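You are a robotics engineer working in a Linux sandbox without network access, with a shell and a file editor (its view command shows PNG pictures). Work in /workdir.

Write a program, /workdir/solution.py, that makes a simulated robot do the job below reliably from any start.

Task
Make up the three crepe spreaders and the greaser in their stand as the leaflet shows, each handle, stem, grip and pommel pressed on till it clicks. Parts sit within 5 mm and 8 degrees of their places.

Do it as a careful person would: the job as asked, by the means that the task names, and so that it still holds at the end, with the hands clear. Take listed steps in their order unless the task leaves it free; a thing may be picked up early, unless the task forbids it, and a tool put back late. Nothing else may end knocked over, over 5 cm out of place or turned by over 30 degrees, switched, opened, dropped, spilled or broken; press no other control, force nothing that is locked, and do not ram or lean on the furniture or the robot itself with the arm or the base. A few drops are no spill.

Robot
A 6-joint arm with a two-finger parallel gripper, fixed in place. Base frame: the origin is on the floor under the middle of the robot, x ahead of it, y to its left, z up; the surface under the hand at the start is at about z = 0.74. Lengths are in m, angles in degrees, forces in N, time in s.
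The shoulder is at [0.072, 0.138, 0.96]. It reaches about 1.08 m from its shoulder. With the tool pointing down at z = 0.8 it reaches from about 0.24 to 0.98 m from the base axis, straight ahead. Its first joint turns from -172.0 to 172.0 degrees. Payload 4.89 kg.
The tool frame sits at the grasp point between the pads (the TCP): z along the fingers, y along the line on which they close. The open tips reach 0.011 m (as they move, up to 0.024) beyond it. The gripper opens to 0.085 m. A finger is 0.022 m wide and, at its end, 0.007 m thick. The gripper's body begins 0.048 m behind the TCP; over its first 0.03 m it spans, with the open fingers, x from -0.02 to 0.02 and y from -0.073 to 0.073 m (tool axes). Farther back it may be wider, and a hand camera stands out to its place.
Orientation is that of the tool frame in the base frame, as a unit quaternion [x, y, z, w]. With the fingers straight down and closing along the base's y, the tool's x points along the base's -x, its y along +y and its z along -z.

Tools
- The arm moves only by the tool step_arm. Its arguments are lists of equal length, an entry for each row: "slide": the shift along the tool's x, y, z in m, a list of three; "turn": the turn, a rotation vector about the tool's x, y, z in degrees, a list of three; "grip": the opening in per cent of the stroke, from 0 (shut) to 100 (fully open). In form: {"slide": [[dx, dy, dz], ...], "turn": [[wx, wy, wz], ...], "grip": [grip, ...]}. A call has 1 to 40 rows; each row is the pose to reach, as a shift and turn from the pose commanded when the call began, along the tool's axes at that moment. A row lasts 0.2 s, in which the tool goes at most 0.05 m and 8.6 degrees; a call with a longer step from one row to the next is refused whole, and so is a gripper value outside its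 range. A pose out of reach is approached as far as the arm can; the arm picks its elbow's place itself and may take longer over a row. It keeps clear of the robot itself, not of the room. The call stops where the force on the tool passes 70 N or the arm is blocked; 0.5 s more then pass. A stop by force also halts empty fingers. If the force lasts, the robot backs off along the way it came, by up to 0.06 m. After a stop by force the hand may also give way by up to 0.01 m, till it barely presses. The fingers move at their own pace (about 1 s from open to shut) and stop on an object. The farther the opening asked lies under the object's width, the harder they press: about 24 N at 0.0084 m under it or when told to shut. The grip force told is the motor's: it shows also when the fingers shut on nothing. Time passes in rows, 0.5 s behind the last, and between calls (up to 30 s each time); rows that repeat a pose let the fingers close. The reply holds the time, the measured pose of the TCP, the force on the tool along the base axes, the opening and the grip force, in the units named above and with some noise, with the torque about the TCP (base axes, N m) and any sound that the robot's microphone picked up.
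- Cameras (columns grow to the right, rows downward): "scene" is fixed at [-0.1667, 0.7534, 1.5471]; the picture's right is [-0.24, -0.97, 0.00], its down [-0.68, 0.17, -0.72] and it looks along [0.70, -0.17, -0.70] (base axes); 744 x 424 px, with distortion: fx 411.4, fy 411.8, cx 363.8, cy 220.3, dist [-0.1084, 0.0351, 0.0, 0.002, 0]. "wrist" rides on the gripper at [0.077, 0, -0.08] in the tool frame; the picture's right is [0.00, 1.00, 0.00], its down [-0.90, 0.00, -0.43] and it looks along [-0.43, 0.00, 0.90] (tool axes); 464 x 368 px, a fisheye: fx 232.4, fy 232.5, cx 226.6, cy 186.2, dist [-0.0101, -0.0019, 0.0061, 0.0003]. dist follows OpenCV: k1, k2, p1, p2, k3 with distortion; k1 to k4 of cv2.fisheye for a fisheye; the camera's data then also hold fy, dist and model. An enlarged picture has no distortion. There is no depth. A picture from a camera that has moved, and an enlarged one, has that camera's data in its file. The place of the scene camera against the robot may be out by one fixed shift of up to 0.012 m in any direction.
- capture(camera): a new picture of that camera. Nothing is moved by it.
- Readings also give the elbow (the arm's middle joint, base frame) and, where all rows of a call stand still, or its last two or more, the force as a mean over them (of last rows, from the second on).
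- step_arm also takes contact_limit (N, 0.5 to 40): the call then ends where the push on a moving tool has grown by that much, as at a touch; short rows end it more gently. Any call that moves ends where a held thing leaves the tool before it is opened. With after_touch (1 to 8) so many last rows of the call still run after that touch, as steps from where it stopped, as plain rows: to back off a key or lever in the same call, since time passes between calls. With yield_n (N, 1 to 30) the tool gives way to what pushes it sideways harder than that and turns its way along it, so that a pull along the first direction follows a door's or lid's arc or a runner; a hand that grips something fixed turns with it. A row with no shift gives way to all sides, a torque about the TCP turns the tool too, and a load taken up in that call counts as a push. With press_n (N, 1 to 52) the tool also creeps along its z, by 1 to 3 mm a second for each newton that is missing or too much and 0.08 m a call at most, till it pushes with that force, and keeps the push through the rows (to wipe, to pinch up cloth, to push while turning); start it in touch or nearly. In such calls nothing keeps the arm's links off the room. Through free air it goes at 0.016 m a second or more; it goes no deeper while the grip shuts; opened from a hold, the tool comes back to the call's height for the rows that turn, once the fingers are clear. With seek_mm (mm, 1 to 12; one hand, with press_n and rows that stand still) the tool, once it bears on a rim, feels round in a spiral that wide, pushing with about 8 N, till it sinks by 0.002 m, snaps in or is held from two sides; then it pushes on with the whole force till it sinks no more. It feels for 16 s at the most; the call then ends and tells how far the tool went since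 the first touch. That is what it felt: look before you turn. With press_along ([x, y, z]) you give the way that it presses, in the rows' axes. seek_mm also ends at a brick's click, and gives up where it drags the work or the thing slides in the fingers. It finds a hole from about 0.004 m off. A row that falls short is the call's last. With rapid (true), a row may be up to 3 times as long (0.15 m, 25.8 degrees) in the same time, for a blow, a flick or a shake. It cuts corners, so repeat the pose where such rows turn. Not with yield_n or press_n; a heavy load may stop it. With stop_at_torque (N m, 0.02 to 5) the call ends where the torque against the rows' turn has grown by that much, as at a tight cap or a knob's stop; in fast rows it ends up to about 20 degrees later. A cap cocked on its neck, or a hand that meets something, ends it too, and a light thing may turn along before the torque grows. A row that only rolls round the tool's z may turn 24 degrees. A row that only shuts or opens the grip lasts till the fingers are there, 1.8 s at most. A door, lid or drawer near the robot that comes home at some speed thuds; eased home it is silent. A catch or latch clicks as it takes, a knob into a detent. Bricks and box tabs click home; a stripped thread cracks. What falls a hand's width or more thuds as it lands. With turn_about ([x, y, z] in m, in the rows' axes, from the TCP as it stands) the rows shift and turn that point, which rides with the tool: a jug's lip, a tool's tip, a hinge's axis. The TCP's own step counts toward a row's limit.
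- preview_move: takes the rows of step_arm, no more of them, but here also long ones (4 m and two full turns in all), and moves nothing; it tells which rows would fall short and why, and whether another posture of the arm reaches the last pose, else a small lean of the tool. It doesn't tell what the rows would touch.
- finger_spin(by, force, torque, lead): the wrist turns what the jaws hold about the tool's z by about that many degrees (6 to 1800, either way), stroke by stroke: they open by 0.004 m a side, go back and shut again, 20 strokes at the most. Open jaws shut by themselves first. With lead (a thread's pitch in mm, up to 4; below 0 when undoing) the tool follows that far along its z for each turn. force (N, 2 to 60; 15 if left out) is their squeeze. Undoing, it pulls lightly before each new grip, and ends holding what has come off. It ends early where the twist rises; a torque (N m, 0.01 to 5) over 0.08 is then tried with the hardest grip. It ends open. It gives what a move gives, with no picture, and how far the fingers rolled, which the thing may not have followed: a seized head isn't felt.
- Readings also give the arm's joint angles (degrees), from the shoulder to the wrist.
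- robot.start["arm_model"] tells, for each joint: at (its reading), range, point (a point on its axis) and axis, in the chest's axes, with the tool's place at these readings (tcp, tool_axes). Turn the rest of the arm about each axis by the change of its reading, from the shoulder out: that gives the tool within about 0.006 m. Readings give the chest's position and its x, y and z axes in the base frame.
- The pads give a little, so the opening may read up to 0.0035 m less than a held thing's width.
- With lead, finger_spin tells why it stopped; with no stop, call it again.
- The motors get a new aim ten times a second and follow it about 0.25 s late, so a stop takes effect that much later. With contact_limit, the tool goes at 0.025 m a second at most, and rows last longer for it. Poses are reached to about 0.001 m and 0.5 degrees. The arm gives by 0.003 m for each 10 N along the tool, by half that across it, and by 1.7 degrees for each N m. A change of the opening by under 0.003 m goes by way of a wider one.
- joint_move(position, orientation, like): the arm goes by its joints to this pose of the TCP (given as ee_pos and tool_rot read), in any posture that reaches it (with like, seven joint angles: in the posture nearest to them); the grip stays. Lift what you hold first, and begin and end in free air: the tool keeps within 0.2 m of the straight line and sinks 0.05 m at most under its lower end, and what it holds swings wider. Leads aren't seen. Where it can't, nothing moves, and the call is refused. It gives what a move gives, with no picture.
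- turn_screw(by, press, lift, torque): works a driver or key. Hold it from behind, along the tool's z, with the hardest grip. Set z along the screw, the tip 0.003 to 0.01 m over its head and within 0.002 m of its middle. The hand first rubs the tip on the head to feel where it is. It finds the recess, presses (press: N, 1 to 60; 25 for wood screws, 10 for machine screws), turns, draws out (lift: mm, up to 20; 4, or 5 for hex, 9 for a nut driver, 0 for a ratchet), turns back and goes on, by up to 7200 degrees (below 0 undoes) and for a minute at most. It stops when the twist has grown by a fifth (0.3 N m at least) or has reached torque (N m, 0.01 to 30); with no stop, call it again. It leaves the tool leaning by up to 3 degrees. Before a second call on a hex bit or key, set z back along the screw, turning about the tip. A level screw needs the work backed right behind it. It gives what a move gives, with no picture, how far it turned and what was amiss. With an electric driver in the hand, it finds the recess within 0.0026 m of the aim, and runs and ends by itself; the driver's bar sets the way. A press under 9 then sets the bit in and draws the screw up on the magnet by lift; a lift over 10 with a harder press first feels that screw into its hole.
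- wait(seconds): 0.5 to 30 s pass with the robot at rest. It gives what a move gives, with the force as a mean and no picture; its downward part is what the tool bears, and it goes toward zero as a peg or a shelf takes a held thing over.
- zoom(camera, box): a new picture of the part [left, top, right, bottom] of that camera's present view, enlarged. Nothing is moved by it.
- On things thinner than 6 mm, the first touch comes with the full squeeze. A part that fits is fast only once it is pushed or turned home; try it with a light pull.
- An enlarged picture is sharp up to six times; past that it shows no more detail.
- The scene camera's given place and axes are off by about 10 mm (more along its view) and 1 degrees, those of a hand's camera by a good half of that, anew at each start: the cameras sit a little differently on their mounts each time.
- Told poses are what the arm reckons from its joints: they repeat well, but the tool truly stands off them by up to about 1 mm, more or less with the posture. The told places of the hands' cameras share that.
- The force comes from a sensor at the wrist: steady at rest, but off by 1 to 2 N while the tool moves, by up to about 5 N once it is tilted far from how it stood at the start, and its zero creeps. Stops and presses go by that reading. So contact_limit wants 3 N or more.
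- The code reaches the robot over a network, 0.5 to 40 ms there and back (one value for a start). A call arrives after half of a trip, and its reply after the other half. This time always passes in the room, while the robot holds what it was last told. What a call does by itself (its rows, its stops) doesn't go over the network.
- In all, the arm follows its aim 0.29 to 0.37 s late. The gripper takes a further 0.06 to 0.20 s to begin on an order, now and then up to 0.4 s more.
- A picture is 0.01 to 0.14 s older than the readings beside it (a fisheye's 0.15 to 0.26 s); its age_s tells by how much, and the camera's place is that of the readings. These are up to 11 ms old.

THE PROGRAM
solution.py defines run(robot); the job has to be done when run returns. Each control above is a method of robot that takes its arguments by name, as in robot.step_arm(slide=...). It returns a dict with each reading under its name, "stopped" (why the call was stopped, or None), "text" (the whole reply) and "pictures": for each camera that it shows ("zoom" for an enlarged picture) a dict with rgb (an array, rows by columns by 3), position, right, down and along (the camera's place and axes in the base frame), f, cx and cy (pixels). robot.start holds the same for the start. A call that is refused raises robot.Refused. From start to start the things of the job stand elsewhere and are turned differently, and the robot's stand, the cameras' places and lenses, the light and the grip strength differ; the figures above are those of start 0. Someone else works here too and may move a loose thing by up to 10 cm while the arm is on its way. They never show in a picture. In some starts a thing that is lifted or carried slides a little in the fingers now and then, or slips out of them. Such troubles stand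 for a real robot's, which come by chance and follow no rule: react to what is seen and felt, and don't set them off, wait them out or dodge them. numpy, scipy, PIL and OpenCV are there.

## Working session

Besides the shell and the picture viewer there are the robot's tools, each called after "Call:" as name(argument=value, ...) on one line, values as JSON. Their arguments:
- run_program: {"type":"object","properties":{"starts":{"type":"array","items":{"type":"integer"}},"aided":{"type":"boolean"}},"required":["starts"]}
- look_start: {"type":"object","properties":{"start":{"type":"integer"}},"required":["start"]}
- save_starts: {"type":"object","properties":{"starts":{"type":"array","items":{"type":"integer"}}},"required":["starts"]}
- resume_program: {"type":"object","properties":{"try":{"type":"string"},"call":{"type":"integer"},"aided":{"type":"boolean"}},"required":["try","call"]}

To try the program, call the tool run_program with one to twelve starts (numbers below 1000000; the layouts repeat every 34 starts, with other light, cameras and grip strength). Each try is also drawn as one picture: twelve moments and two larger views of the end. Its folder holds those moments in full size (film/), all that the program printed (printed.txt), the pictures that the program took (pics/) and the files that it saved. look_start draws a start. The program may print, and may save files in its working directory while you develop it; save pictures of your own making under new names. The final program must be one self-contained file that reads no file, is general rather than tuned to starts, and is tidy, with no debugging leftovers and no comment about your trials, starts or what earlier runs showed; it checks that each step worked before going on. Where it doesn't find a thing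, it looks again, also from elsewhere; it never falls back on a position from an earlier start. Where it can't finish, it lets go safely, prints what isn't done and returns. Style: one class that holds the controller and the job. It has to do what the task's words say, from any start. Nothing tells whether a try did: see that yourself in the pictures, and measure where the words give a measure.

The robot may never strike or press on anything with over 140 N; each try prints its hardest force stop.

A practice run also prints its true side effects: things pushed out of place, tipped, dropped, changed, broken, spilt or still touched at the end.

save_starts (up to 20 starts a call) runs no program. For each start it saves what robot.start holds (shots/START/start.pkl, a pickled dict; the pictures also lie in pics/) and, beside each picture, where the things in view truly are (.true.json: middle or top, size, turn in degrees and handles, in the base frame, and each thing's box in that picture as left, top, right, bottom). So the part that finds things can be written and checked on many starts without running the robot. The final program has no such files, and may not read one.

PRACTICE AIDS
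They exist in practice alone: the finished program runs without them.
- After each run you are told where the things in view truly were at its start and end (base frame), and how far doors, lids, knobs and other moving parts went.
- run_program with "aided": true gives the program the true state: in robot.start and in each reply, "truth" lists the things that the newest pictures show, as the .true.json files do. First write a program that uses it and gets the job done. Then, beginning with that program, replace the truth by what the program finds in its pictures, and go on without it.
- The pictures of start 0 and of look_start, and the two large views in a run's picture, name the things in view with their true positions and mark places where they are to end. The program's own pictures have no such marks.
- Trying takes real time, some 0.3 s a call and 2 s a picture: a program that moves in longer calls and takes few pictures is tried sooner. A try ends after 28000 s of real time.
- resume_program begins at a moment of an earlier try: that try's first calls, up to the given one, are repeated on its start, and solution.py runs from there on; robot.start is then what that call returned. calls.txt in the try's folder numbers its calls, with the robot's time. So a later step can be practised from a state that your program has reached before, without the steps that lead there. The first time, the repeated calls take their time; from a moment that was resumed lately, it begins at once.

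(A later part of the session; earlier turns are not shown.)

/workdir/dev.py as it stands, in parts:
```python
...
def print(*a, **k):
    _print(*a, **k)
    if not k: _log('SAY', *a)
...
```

Call:
run_program(starts=[2040,2041,2042,2043,2044,2045,2046,2047,2048,2049,2050,2051], aided=false)

```text
start 2040: the program ran to its end; ended at 758 s after 373 calls; force stops 0; side effects: none; picture: runs/035_start2040/film.png
truly, at the start (base frame, m): spreader stand middle [0.544, 0.544, 0.756], turned 69.0 degrees; short spreader bar middle [0.304, 0.715, 0.76], turned -71.0 degrees; medium spreader bar middle [0.392, 0.707, 0.76], turned 131.0 degrees; long spreader bar middle [0.305, 0.879, 0.76], turned -137.0 degrees; felt puck middle [0.953, 0.511, 0.754], turned 173.0 degrees; short spreader handle middle [0.86, 0.406, 0.81], turned -45.0 degrees; red grip middle [0.947, 0.303, 0.757], turned 115.0 degrees; medium spreader handle middle [0.778, 0.488, 0.822], turned -45.0 degrees; green grip middle [0.659, 0.216, 0.757], turned -118.0 degrees; long spreader handle middle [0.819, 0.447, 0.835], turned -45.0 degrees; blue grip middle [0.783, 0.288, 0.757], turned 156.0 degrees; greaser stem middle [0.904, 0.362, 0.797], turned -45.0 degrees; black pommel middle [0.705, 0.3, 0.756], turned 51.0 degrees
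truly, at the end (base frame, m): spreader stand middle [0.544, 0.544, 0.756], turned 69.0 degrees; short spreader bar middle [0.497, 0.442, 0.774], turned -111.0 degrees; medium spreader bar middle [0.521, 0.504, 0.774], turned 69.0 degrees; long spreader bar middle [0.545, 0.566, 0.774], turned -111.0 degrees; felt puck middle [0.573, 0.638, 0.775], turned -47.0 degrees; short spreader handle middle [0.497, 0.442, 0.842], turned -28.0 degrees; red grip middle [0.497, 0.442, 0.895], turned 169.0 degrees; medium spreader handle middle [0.521, 0.504, 0.854], turned -30.0 degrees; green grip middle [0.521, 0.504, 0.92], turned -87.0 degrees; long spreader handle middle [0.545, 0.566, 0.867], turned -29.0 degrees; blue grip middle [0.545, 0.566, 0.945], turned 180.0 degrees; greaser stem middle [0.573, 0.638, 0.81], turned -111.0 degrees; black pommel middle [0.573, 0.638, 0.848], turned 60.0 degrees
Looking again: the long bar slipped out of the fingers.
The spreaders and the greaser are made up.

start 2041: the program ran to its end; ended at 551 s after 307 calls; force stops 0; side effects: none; picture: runs/035_start2041/film.png
truly, at the start (base frame, m): spreader stand middle [0.623, 0.514, 0.756], turned -43.0 degrees; short spreader bar middle [0.413, 0.678, 0.76], turned 143.0 degrees; medium spreader bar middle [0.47, 0.63, 0.76], turned -50.0 degrees; long spreader bar middle [0.402, 0.526, 0.76], turned -134.0 degrees; felt puck middle [0.504, 0.342, 0.754], turned -118.0 degrees; short spreader handle middle [0.916, 0.278, 0.81], turned -45.0 degrees; red grip middle [0.533, 0.26, 0.757], turned 161.0 degrees; medium spreader handle middle [0.834, 0.361, 0.822], turned -45.0 degrees; green grip middle [0.62, 0.304, 0.757], turned -155.0 degrees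; long spreader handle middle [0.875, 0.32, 0.835], turned -45.0 degrees; blue grip middle [0.83, 0.614, 0.757], turned 140.0 degrees; greaser stem middle [0.959, 0.234, 0.797], turned -45.0 degrees; black pommel middle [0.766, 0.231, 0.756], turned -126.0 degrees
truly, at the end (base frame, m): spreader stand middle [0.623, 0.514, 0.756], turned -43.0 degrees; short spreader bar middle [0.545, 0.595, 0.774], turned 137.0 degrees; medium spreader bar middle [0.594, 0.55, 0.774], turned -43.0 degrees; long spreader bar middle [0.643, 0.503, 0.774], turned -43.0 degrees; felt puck middle [0.699, 0.452, 0.775], turned -128.0 degrees; short spreader handle middle [0.545, 0.595, 0.842], turned -34.0 degrees; red grip middle [0.545, 0.595, 0.895], turned 148.0 degrees; medium spreader handle middle [0.594, 0.55, 0.854], turned -50.0 degrees; green grip middle [0.594, 0.55, 0.92], turned -167.0 degrees; long spreader handle middle [0.643, 0.503, 0.867], turned -28.0 degrees; blue grip middle [0.643, 0.503, 0.945], turned -143.0 degrees; greaser stem middle [0.699, 0.452, 0.81], turned 24.0 degrees; black pommel middle [0.699, 0.452, 0.848], turned -132.0 degrees
The spreaders and the greaser are made up.

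start 2042: the program ran to its end; ended at 714 s after 395 calls; force stops 0; side effects: none; picture: runs/035_start2042/film.png
truly, at the start (base frame, m): spreader stand middle [0.472, 0.55, 0.756], turned -41.0 degrees; short spreader bar middle [0.263, 0.478, 0.76], turned -147.0 degrees; medium spreader bar middle [0.211, 0.799, 0.76], turned -61.0 degrees; long spreader bar middle [0.267, 0.74, 0.76], turned -50.0 degrees; felt puck middle [0.678, 0.241, 0.754], turned -69.0 degrees; short spreader handle middle [0.732, 0.325, 0.81], turned -52.0 degrees; red grip middle [0.449, 0.311, 0.757], turned -24.0 degrees; medium spreader handle middle [0.661, 0.417, 0.822], turned -52.0 degrees; green grip middle [0.607, 0.203, 0.757], turned 47.0 degrees; long spreader handle middle [0.697, 0.371, 0.835], turned -52.0 degrees; blue grip middle [0.779, 0.555, 0.757], turned 105.0 degrees; greaser stem middle [0.77, 0.276, 0.797], turned -52.0 degrees; black pommel middle [0.496, 0.147, 0.756], turned -31.0 degrees
truly, at the end (base frame, m): spreader stand middle [0.472, 0.55, 0.756], turned -41.0 degrees; short spreader bar middle [0.391, 0.627, 0.774], turned 139.0 degrees; medium spreader bar middle [0.441, 0.584, 0.774], turned -41.0 degrees; long spreader bar middle [0.492, 0.54, 0.774], turned -41.0 degrees; felt puck middle [0.549, 0.49, 0.775], turned 4.0 degrees; short spreader handle middle [0.391, 0.627, 0.842], turned -49.0 degrees; red grip middle [0.39, 0.627, 0.895], turned 48.0 degrees; medium spreader handle middle [0.441, 0.584, 0.854], turned -64.0 degrees; green grip middle [0.441, 0.584, 0.92], turned 44.0 degrees; long spreader handle middle [0.492, 0.54, 0.867], turned -33.0 degrees; blue grip middle [0.492, 0.54, 0.945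], turned 116.0 degrees; greaser stem middle [0.549, 0.49, 0.81], turned -58.0 degrees; black pommel middle [0.549, 0.49, 0.848], turned -27.0 degrees
Looking again: the greaser stem slipped out of the fingers.
The spreaders and the greaser are made up.

start 2043: the program ran to its end; ended at 630 s after 341 calls; force stops 0; side effects: none; picture: runs/035_start2043/film.png
truly, at the start (base frame, m): spreader stand middle [0.505, 0.466, 0.756], turned 42.0 degrees; short spreader bar middle [0.443, 0.823, 0.76], turned -138.0 degrees; medium spreader bar middle [0.54, 0.774, 0.76], turned 129.0 degrees; long spreader bar middle [0.282, 0.731, 0.76], turned 46.0 degrees; felt puck middle [0.885, 0.526, 0.754], turned 45.0 degrees; short spreader handle middle [0.842, 0.404, 0.81], turned -50.0 degrees; red grip middle [0.689, 0.38, 0.757], turned 20.0 degrees; medium spreader handle middle [0.768, 0.493, 0.822], turned -50.0 degrees; green grip middle [0.964, 0.534, 0.757], turned 86.0 degrees; long spreader handle middle [0.805, 0.449, 0.835], turned -50.0 degrees; blue grip middle [0.551, 0.271, 0.757], turned -51.0 degrees; greaser stem middle [0.882, 0.357, 0.797], turned -50.0 degrees; black pommel middle [0.593, 0.671, 0.756], turned -46.0 degrees; drilled block middle [0.826, 0.424, 0.758], turned -50.0 degrees
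truly, at the end (base frame, m): spreader stand middle [0.505, 0.466, 0.756], turned 42.0 degrees; short spreader bar middle [0.416, 0.397, 0.774], turned 42.0 degrees; medium spreader bar middle [0.467, 0.441, 0.774], turned 42.0 degrees; long spreader bar middle [0.516, 0.486, 0.774], turned -138.0 degrees; felt puck middle [0.573, 0.536, 0.775], turned 18.0 degrees; short spreader handle middle [0.416, 0.397, 0.842], turned -50.0 degrees; red grip middle [0.416, 0.397, 0.895], turned 14.0 degrees; medium spreader handle middle [0.467, 0.441, 0.854], turned -41.0 degrees; green grip middle [0.467, 0.441, 0.92], turned 166.0 degrees; long spreader handle middle [0.516, 0.486, 0.867], turned -41.0 degrees; blue grip middle [0.517, 0.486, 0.945], turned -32.0 degrees; greaser stem middle [0.573, 0.536, 0.81], turned -73.0 degrees; black pommel middle [0.573, 0.536, 0.848], turned -95.0 degrees
The spreaders and the greaser are made up.

start 2044: the program ran to its end; ended at 784 s after 405 calls; force stops 0; side effects: none; picture: runs/035_start2044/film.png
truly, at the start (base frame, m): spreader stand middle [0.615, 0.583, 0.756], turned -47.0 degrees; short spreader bar middle [0.351, 0.827, 0.76], turned -27.0 degrees; medium spreader bar middle [0.442, 0.681, 0.76], turned -51.0 degrees; long spreader bar middle [0.424, 0.775, 0.76], turned 157.0 degrees; felt puck middle [0.837, 0.637, 0.754], turned -169.0 degrees; short spreader handle middle [0.902, 0.331, 0.81], turned -30.0 degrees; red grip middle [0.53, 0.265, 0.757], turned 39.0 degrees; medium spreader handle middle [0.802, 0.389, 0.822], turned -30.0 degrees; green grip middle [0.46, 0.441, 0.757], turned -115.0 degrees; long spreader handle middle [0.852, 0.36, 0.835], turned -30.0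 degrees; blue grip middle [0.58, 0.403, 0.757], turned -136.0 degrees; greaser stem middle [0.956, 0.3, 0.797], turned -30.0 degrees; black pommel middle [0.704, 0.358, 0.756], turned -30.0 degrees
truly, at the end (base frame, m): spreader stand middle [0.615, 0.583, 0.756], turned -47.0 degrees; short spreader bar middle [0.542, 0.668, 0.774], turned -47.0 degrees; medium spreader bar middle [0.588, 0.62, 0.774], turned -47.0 degrees; long spreader bar middle [0.634, 0.571, 0.774], turned 133.0 degrees; felt puck middle [0.686, 0.517, 0.775], turned -144.0 degrees; short spreader handle middle [0.542, 0.668, 0.842], turned -32.0 degrees; red grip middle [0.542, 0.668, 0.895], turned 122.0 degrees; medium spreader handle middle [0.588, 0.62, 0.854], turned -37.0 degrees; green grip middle [0.588, 0.62, 0.92], turned -155.0 degrees; long spreader handle middle [0.634, 0.571, 0.867], turned -9.0 degrees; blue grip middle [0.634, 0.571, 0.945], turned -130.0 degrees; greaser stem middle [0.686, 0.517, 0.81], turned 16.0 degrees; black pommel middle [0.686, 0.517, 0.848], turned -47.0 degrees
Looking again: the short bar slipped out of the fingers.
Looking again: the red grip slipped out of the fingers.
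The spreaders and the greaser are made up.

start 2045: the program ran to its end; ended at 646 s after 365 calls; force stops 0; side effects: none; picture: runs/035_start2045/film.png
truly, at the start (base frame, m): spreader stand middle [0.405, 0.392, 0.756], turned 50.0 degrees; short spreader bar middle [0.383, 0.784, 0.76], turned 133.0 degrees; medium spreader bar middle [0.574, 0.652, 0.76], turned 69.0 degrees; long spreader bar middle [0.154, 0.613, 0.76], turned -91.0 degrees; felt puck middle [0.501, 0.173, 0.754], turned 155.0 degrees; short spreader handle middle [0.822, 0.477, 0.81], turned -34.0 degrees; red grip middle [0.545, 0.57, 0.757], turned -178.0 degrees; medium spreader handle middle [0.725, 0.542, 0.822], turned -34.0 degrees; green grip middle [0.785, 0.347, 0.757], turned -49.0 degrees; long spreader handle middle [0.773, 0.51, 0.835], turned -34.0 degrees; blue grip middle [0.643, 0.201, 0.757], turned 73.0 degrees; greaser stem middle [0.873, 0.442, 0.797], turned -34.0 degrees; black pommel middle [0.847, 0.269, 0.756], turned -111.0 degrees
truly, at the end (base frame, m): spreader stand middle [0.405, 0.392, 0.756], turned 50.0 degrees; short spreader bar middle [0.328, 0.31, 0.774], turned 50.0 degrees; medium spreader bar middle [0.371, 0.361, 0.774], turned 50.0 degrees; long spreader bar middle [0.415, 0.412, 0.774], turned -130.0 degrees; felt puck middle [0.463, 0.471, 0.775], turned 152.0 degrees; short spreader handle middle [0.328, 0.31, 0.842], turned -32.0 degrees; red grip middle [0.328, 0.31, 0.895], turned 172.0 degrees; medium spreader handle middle [0.371, 0.361, 0.854], turned -38.0 degrees; green grip middle [0.371, 0.361, 0.92], turned -34.0 degrees; long spreader handle middle [0.415, 0.412, 0.867], turned -25.0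 degrees; blue grip middle [0.415, 0.412, 0.945], turned 103.0 degrees; greaser stem middle [0.463, 0.471, 0.81], turned -117.0 degrees; black pommel middle [0.463, 0.471, 0.848], turned -114.0 degrees
The spreaders and the greaser are made up.

start 2046: the program ran to its end; ended at 658 s after 330 calls; force stops 0; side effects: none; picture: runs/035_start2046/film.png
truly, at the start (base frame, m): spreader stand middle [0.59, 0.478, 0.756], turned 133.0 degrees; short spreader bar middle [0.249, 0.518, 0.76], turned -161.0 degrees; medium spreader bar middle [0.376, 0.573, 0.76], turned -61.0 degrees; long spreader bar middle [0.382, 0.771, 0.76], turned 163.0 degrees; felt puck middle [0.842, 0.441, 0.754], turned 140.0 degrees; short spreader handle middle [0.794, 0.224, 0.81], turned -20.0 degrees; red grip middle [0.426, 0.337, 0.757], turned -74.0 degrees; medium spreader handle middle [0.685, 0.264, 0.822], turned -20.0 degrees; green grip middle [0.822, 0.359, 0.757], turned -65.0 degrees; long spreader handle middle [0.74, 0.244, 0.835], turned -20.0 degrees; blue grip middle [0.557, 0.109, 0.757], turned -174.0 degrees; greaser stem middle [0.852, 0.202, 0.797], turned -20.0 degrees; black pommel middle [0.975, 0.305, 0.756], turned 112.0 degrees; drilled block middle [0.77, 0.233, 0.758], turned -20.0 degrees
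truly, at the end (base frame, m): spreader stand middle [0.59, 0.478, 0.756], turned 133.0 degrees; short spreader bar middle [0.661, 0.392, 0.774], turned 133.0 degrees; medium spreader bar middle [0.615, 0.441, 0.774], turned -47.0 degrees; long spreader bar middle [0.57, 0.49, 0.774], turned 133.0 degrees; felt puck middle [0.519, 0.545, 0.775], turned 113.0 degrees; short spreader handle middle [0.661, 0.392, 0.842], turned -24.0 degrees; red grip middle [0.661, 0.392, 0.895], turned -110.0 degrees; medium spreader handle middle [0.615, 0.441, 0.854], turned -160.0 degrees; green grip middle [0.616, 0.441, 0.92], turned -81.0 degrees; long spreader handle middle [0.57, 0.49, 0.867], turned 20.0 degrees; blue grip middle [0.57, 0.49, 0.945], turned -139.0 degrees; greaser stem middle [0.519, 0.545, 0.81], turned -21.0 degrees; black pommel middle [0.519, 0.545, 0.848], turned 125.0 degrees
Looking again: the medium handle slipped out of the fingers.
The spreaders and the greaser are made up.

start 2047: the program ran to its end; ended at 558 s after 317 calls; force stops 0; side effects: none; picture: runs/035_start2047/film.png
truly, at the start (base frame, m): spreader stand middle [0.559, 0.417, 0.756], turned -140.0 degrees; short spreader bar middle [0.333, 0.781, 0.76], turned -177.0 degrees; medium spreader bar middle [0.432, 0.653, 0.76], turned -117.0 degrees; long spreader bar middle [0.295, 0.55, 0.76], turned -77.0 degrees; felt puck middle [0.701, 0.207, 0.754], turned 68.0 degrees; short spreader handle middle [0.869, 0.229, 0.81], turned -53.0 degrees; red grip middle [0.672, 0.109, 0.757], turned 37.0 degrees; medium spreader handle middle [0.799, 0.322, 0.822], turned -53.0 degrees; green grip middle [0.876, 0.341, 0.757], turned -84.0 degrees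; long spreader handle middle [0.834, 0.275, 0.835], turned -53.0 degrees; blue grip middle [0.804, 0.14, 0.757], turned -149.0 degrees; greaser stem middle [0.906, 0.18, 0.797], turned -53.0 degrees; black pommel middle [0.606, 0.152, 0.756], turned 81.0 degrees; spreader leaflet middle [0.575, 0.839, 0.873], turned -49.0 degrees
truly, at the end (base frame, m): spreader stand middle [0.559, 0.417, 0.756], turned -140.0 degrees; short spreader bar middle [0.647, 0.485, 0.774], turned 40.0 degrees; medium spreader bar middle [0.597, 0.441, 0.774], turned -140.0 degrees; long spreader bar middle [0.545, 0.398, 0.774], turned -140.0 degrees; felt puck middle [0.487, 0.35, 0.775], turned 63.0 degrees; short spreader handle middle [0.647, 0.485, 0.842], turned -28.0 degrees; red grip middle [0.647, 0.485, 0.895], turned 69.0 degrees; medium spreader handle middle [0.597, 0.441, 0.854], turned -36.0 degrees; green grip middle [0.596, 0.441, 0.92], turned -75.0 degrees; long spreader handle middle [0.545, 0.398, 0.867], turned -35.0 degrees; blue grip middle [0.545, 0.399, 0.945], turned -124.0 degrees; greaser stem middle [0.487, 0.35, 0.81], turned -57.0 degrees; black pommel middle [0.487, 0.35, 0.848], turned 75.0 degrees
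The spreaders and the greaser are made up.

start 2048: the program ran to its end; ended at 564 s after 301 calls; force stops 0; side effects: none; picture: runs/035_start2048/film.png
truly, at the start (base frame, m): spreader stand middle [0.579, 0.393, 0.756], turned 49.0 degrees; short spreader bar middle [0.382, 0.483, 0.76], turned 107.0 degrees; medium spreader bar middle [0.268, 0.461, 0.76], turned -143.0 degrees; long spreader bar middle [0.336, 0.683, 0.76], turned -19.0 degrees; felt puck middle [0.658, 0.171, 0.754], turned 2.0 degrees; short spreader handle middle [0.817, 0.225, 0.81], turned -41.0 degrees; red grip middle [0.948, 0.358, 0.757], turned 52.0 degrees; medium spreader handle middle [0.73, 0.302, 0.822], turned -41.0 degrees; green grip middle [0.928, 0.271, 0.757], turned -127.0 degrees; long spreader handle middle [0.774, 0.264, 0.835], turned -41.0 degrees; blue grip middle [0.812, 0.385, 0.757], turned -129.0 degrees; greaser stem middle [0.864, 0.184, 0.797], turned -41.0 degrees; black pommel middle [0.816, 0.099, 0.756], turned -78.0 degrees
truly, at the end (base frame, m): spreader stand middle [0.579, 0.393, 0.756], turned 49.0 degrees; short spreader bar middle [0.501, 0.312, 0.774], turned 49.0 degrees; medium spreader bar middle [0.545, 0.363, 0.774], turned 49.0 degrees; long spreader bar middle [0.589, 0.413, 0.774], turned -131.0 degrees; felt puck middle [0.639, 0.47, 0.775], turned 14.0 degrees; short spreader handle middle [0.501, 0.312, 0.842], turned -26.0 degrees; red grip middle [0.501, 0.312, 0.895], turned 56.0 degrees; medium spreader handle middle [0.545, 0.363, 0.854], turned -26.0 degrees; green grip middle [0.545, 0.363, 0.92], turned -108.0 degrees; long spreader handle middle [0.589, 0.413, 0.867], turned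 -26.0 degrees; blue grip middle [0.589, 0.413, 0.945], turned -118.0 degrees; greaser stem middle [0.639, 0.47, 0.81], turned -41.0 degrees; black pommel middle [0.639, 0.47, 0.848], turned -74.0 degrees
The spreaders and the greaser are made up.

start 2049: the program ran to its end; ended at 907 s after 441 calls; force stops 0; side effects: none; picture: runs/035_start2049/film.png
truly, at the start (base frame, m): spreader stand middle [0.39, 0.564, 0.756], turned -140.0 degrees; short spreader bar middle [0.191, 0.668, 0.76], turned -36.0 degrees; medium spreader bar middle [0.321, 0.72, 0.76], turned -47.0 degrees; long spreader bar middle [0.109, 0.734, 0.76], turned -74.0 degrees; felt puck middle [0.782, 0.501, 0.754], turned 35.0 degrees; short spreader handle middle [0.734, 0.317, 0.81], turned -46.0 degrees; red grip middle [0.648, 0.258, 0.757], turned 66.0 degrees; medium spreader handle middle [0.653, 0.4, 0.822], turned -46.0 degrees; green grip middle [0.349, 0.3, 0.757], turned 8.0 degrees; long spreader handle middle [0.694, 0.359, 0.835], turned -46.0 degrees; blue grip middle [0.559, 0.399, 0.757], turned -102.0 degrees; greaser stem middle [0.778, 0.273, 0.797], turned -46.0 degrees; black pommel middle [0.468, 0.34, 0.756], turned 83.0 degrees; drilled block middle [0.716, 0.336, 0.758], turned -46.0 degrees
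truly, at the end (base frame, m): spreader stand middle [0.39, 0.564, 0.756], turned -140.0 degrees; short spreader bar middle [0.478, 0.632, 0.774], turned 40.0 degrees; medium spreader bar middle [0.427, 0.589, 0.774], turned 41.0 degrees; long spreader bar middle [0.376, 0.545, 0.774], turned 40.0 degrees; felt puck middle [0.318, 0.496, 0.775], turned 94.0 degrees; short spreader handle middle [0.478, 0.632, 0.842], turned -13.0 degrees; red grip middle [0.478, 0.633, 0.895], turned 99.0 degrees; medium spreader handle middle [0.427, 0.589, 0.854], turned -26.0 degrees; green grip middle [0.427, 0.589, 0.92], turned 26.0 degrees; long spreader handle middle [0.376, 0.545, 0.867], turned -20.0 degrees; blue grip middle [0.376, 0.545, 0.945], turned -84.0 degrees; greaser stem middle [0.318, 0.496, 0.81], turned -101.0 degrees; black pommel middle [0.318, 0.496, 0.848], turned 152.0 degrees
Looking again: the greaser stem slipped out of the fingers.
Looking again: the greaser stem slipped out of the fingers.
The spreaders and the greaser are made up.

start 2050: the program ran to its end; ended at 564 s after 315 calls; force stops 0; side effects: none; picture: runs/035_start2050/film.png
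truly, at the start (base frame, m): spreader stand middle [0.513, 0.502, 0.756], turned -46.0 degrees; short spreader bar middle [0.37, 0.342, 0.76], turned -134.0 degrees; medium spreader bar middle [0.209, 0.562, 0.76], turned -89.0 degrees; long spreader bar middle [0.133, 0.761, 0.76], turned -58.0 degrees; felt puck middle [0.505, 0.227, 0.754], turned -152.0 degrees; short spreader handle middle [0.717, 0.257, 0.81], turned -55.0 degrees; red grip middle [0.611, 0.18, 0.757], turned 55.0 degrees; medium spreader handle middle [0.65, 0.352, 0.822], turned -55.0 degrees; green grip middle [0.716, 0.132, 0.757], turned 68.0 degrees; long spreader handle middle [0.683, 0.304, 0.835], turned -55.0 degrees; blue grip middle [0.783, 0.481, 0.757], turned 94.0 degrees; greaser stem middle [0.752, 0.206, 0.797], turned -55.0 degrees; black pommel middle [0.421, 0.177, 0.756], turned -7.0 degrees; drilled block middle [0.702, 0.278, 0.758], turned -55.0 degrees
truly, at the end (base frame, m): spreader stand middle [0.513, 0.502, 0.756], turned -46.0 degrees; short spreader bar middle [0.439, 0.586, 0.774], turned -46.0 degrees; medium spreader bar middle [0.486, 0.539, 0.774], turned -46.0 degrees; long spreader bar middle [0.532, 0.49, 0.774], turned -46.0 degrees; felt puck middle [0.585, 0.435, 0.775], turned -159.0 degrees; short spreader handle middle [0.439, 0.586, 0.842], turned 13.0 degrees; red grip middle [0.439, 0.586, 0.895], turned 136.0 degrees; medium spreader handle middle [0.486, 0.539, 0.854], turned -68.0 degrees; green grip middle [0.486, 0.539, 0.92], turned 45.0 degrees; long spreader handle middle [0.532, 0.49, 0.867], turned -32.0 degrees; blue grip middle [0.532, 0.49, 0.945], turned 108.0 degrees; greaser stem middle [0.585, 0.435, 0.81], turned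 -62.0 degrees; black pommel middle [0.585, 0.435, 0.848], turned -16.0 degrees
The spreaders and the greaser are made up.

start 2051: the program ran to its end; ended at 553 s after 303 calls; force stops 0; side effects: none; picture: runs/035_start2051/film.png
truly, at the start (base frame, m): spreader stand middle [0.544, 0.437, 0.756], turned 40.0 degrees; short spreader bar middle [0.282, 0.53, 0.76], turned -52.0 degrees; medium spreader bar middle [0.257, 0.616, 0.76], turned -26.0 degrees; long spreader bar middle [0.295, 0.781, 0.76], turned -33.0 degrees; felt puck middle [0.79, 0.047, 0.754], turned -40.0 degrees; short spreader handle middle [0.827, 0.189, 0.81], turned -46.0 degrees; red grip middle [0.56, 0.227, 0.757], turned -45.0 degrees; medium spreader handle middle [0.747, 0.272, 0.822], turned -46.0 degrees; green grip middle [0.902, 0.411, 0.757], turned 157.0 degrees; long spreader handle middle [0.787, 0.23, 0.835], turned -46.0 degrees; blue grip middle [0.699, 0.161, 0.757], turned -159.0 degrees; greaser stem middle [0.87, 0.144, 0.797], turned -46.0 degrees; black pommel middle [0.615, 0.13, 0.756], turned 159.0 degrees
truly, at the end (base frame, m): spreader stand middle [0.544, 0.437, 0.756], turned 40.0 degrees; short spreader bar middle [0.453, 0.37, 0.774], turned -140.0 degrees; medium spreader bar middle [0.505, 0.414, 0.774], turned -140.0 degrees; long spreader bar middle [0.556, 0.455, 0.774], turned -140.0 degrees; felt puck middle [0.614, 0.505, 0.775], turned -30.0 degrees; short spreader handle middle [0.453, 0.37, 0.842], turned -18.0 degrees; red grip middle [0.453, 0.37, 0.895], turned -28.0 degrees; medium spreader handle middle [0.505, 0.414, 0.854], turned -27.0 degrees; green grip middle [0.505, 0.413, 0.92], turned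 175.0 degrees; long spreader handle middle [0.556, 0.455, 0.867], turned -18.0 degrees; blue grip middle [0.557, 0.455, 0.945], turned -127.0 degrees; greaser stem middle [0.614, 0.505, 0.81], turned -50.0 degrees; black pommel middle [0.614, 0.505, 0.848], turned 155.0 degrees
The spreaders and the greaser are made up.
```

```bash
cd /workdir && cmp solution.py clean.py && cp solution.py tmp/final_v25.py && ls runs/035_start2049 && cat > tmp/chk.py <<'E'
import numpy as np
# stand x,y,yaw | short, medium, long bar | puck | grips | pommel  (from the end truth)
D = {
2040: ((.544,.544,69), [(.497,.442),(.521,.504),(.545,.566),(.573,.638)]),
2041: ((.623,.514,-43), [(.545,.595),(.594,.55),(.643,.503),(.699,.452)]),
2042: ((.472,.55,-41), [(.391,.627),(.441,.584),(.492,.54),(.549,.49)]),
2043: ((.505,.466,42), [(.416,.397),(.467,.441),(.516,.486),(.573,.536)]),
2044: ((.615,.583,-47), [(.542,.668),(.588,.62),(.634,.571),(.686,.517)]),
2045: ((.405,.392,50), [(.328,.31),(.371,.361),(.415,.412),(.463,.471)]),
2046: ((.59,.478,133), [(.661,.392),(.615,.441),(.57,.49),(.519,.545)]),
2047: ((.559,.417,-140), [(.647,.485),(.597,.441),(.545,.398),(.487,.35)]),
2048: ((.579,.393,49), [(.501,.312),(.545,.363),(.589,.413),(.639,.47)]),
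2049: ((.39,.564,-140), [(.478,.632),(.427,.589),(.376,.545),(.318,.496)]),
2050: ((.513,.502,-46), [(.439,.586),(.486,.539),(.532,.49),(.585,.435)]),
2051: ((.544,.437,40), [(.453,.37),(.505,.414),(.556,.455),(.614,.505)])}
for s, ((x, y, a), P) in D.items():
    a = np.radians(a); R = np.array([[np.cos(a), -np.sin(a)], [np.sin(a), np.cos(a)]])
    q = (np.array(P) - [x, y]) @ R - [(-.112, .006), (-.045, .006), (.022, .006), (.098, .006)]
    print(s, np.round(np.linalg.norm(q, axis=1) * 1e3, 1))
E
python tmp/chk.py; cat runs/035_start20*/printed.txt | sort | uniq -c
```

```text
calls.txt
film
film.png
pics
printed.txt
solution.py
2040 [1.3 1.3 1.5 0.6]
2041 [0.3 0.9 0.4 0.5]
2042 [1.1 1.  0.5 0.9]
2043 [2.3 0.8 1.6 0.8]
2044 [1.4 0.7 0.4 1.6]
2045 [0.4 0.6 0.8 0.4]
2046 [1.  1.3 0.6 0.6]
2047 [1.8 0.5 1.  1. ]
2048 [0.4 0.1 0.5 0.9]
2049 [1.8 1.5 1.  0.9]
2050 [0.9 0.5 0.7 0.8]
2051 [1.4 1.5 1.2 1.3]
      3 Looking again: the greaser stem slipped out of the fingers.
      1 Looking again: the long bar slipped out of the fingers.
      1 Looking again: the medium handle slipped out of the fingers.
      1 Looking again: the red grip slipped out of the fingers.
      1 Looking again: the short bar slipped out of the fingers.
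     12 The spreaders and the greaser are made up.
```

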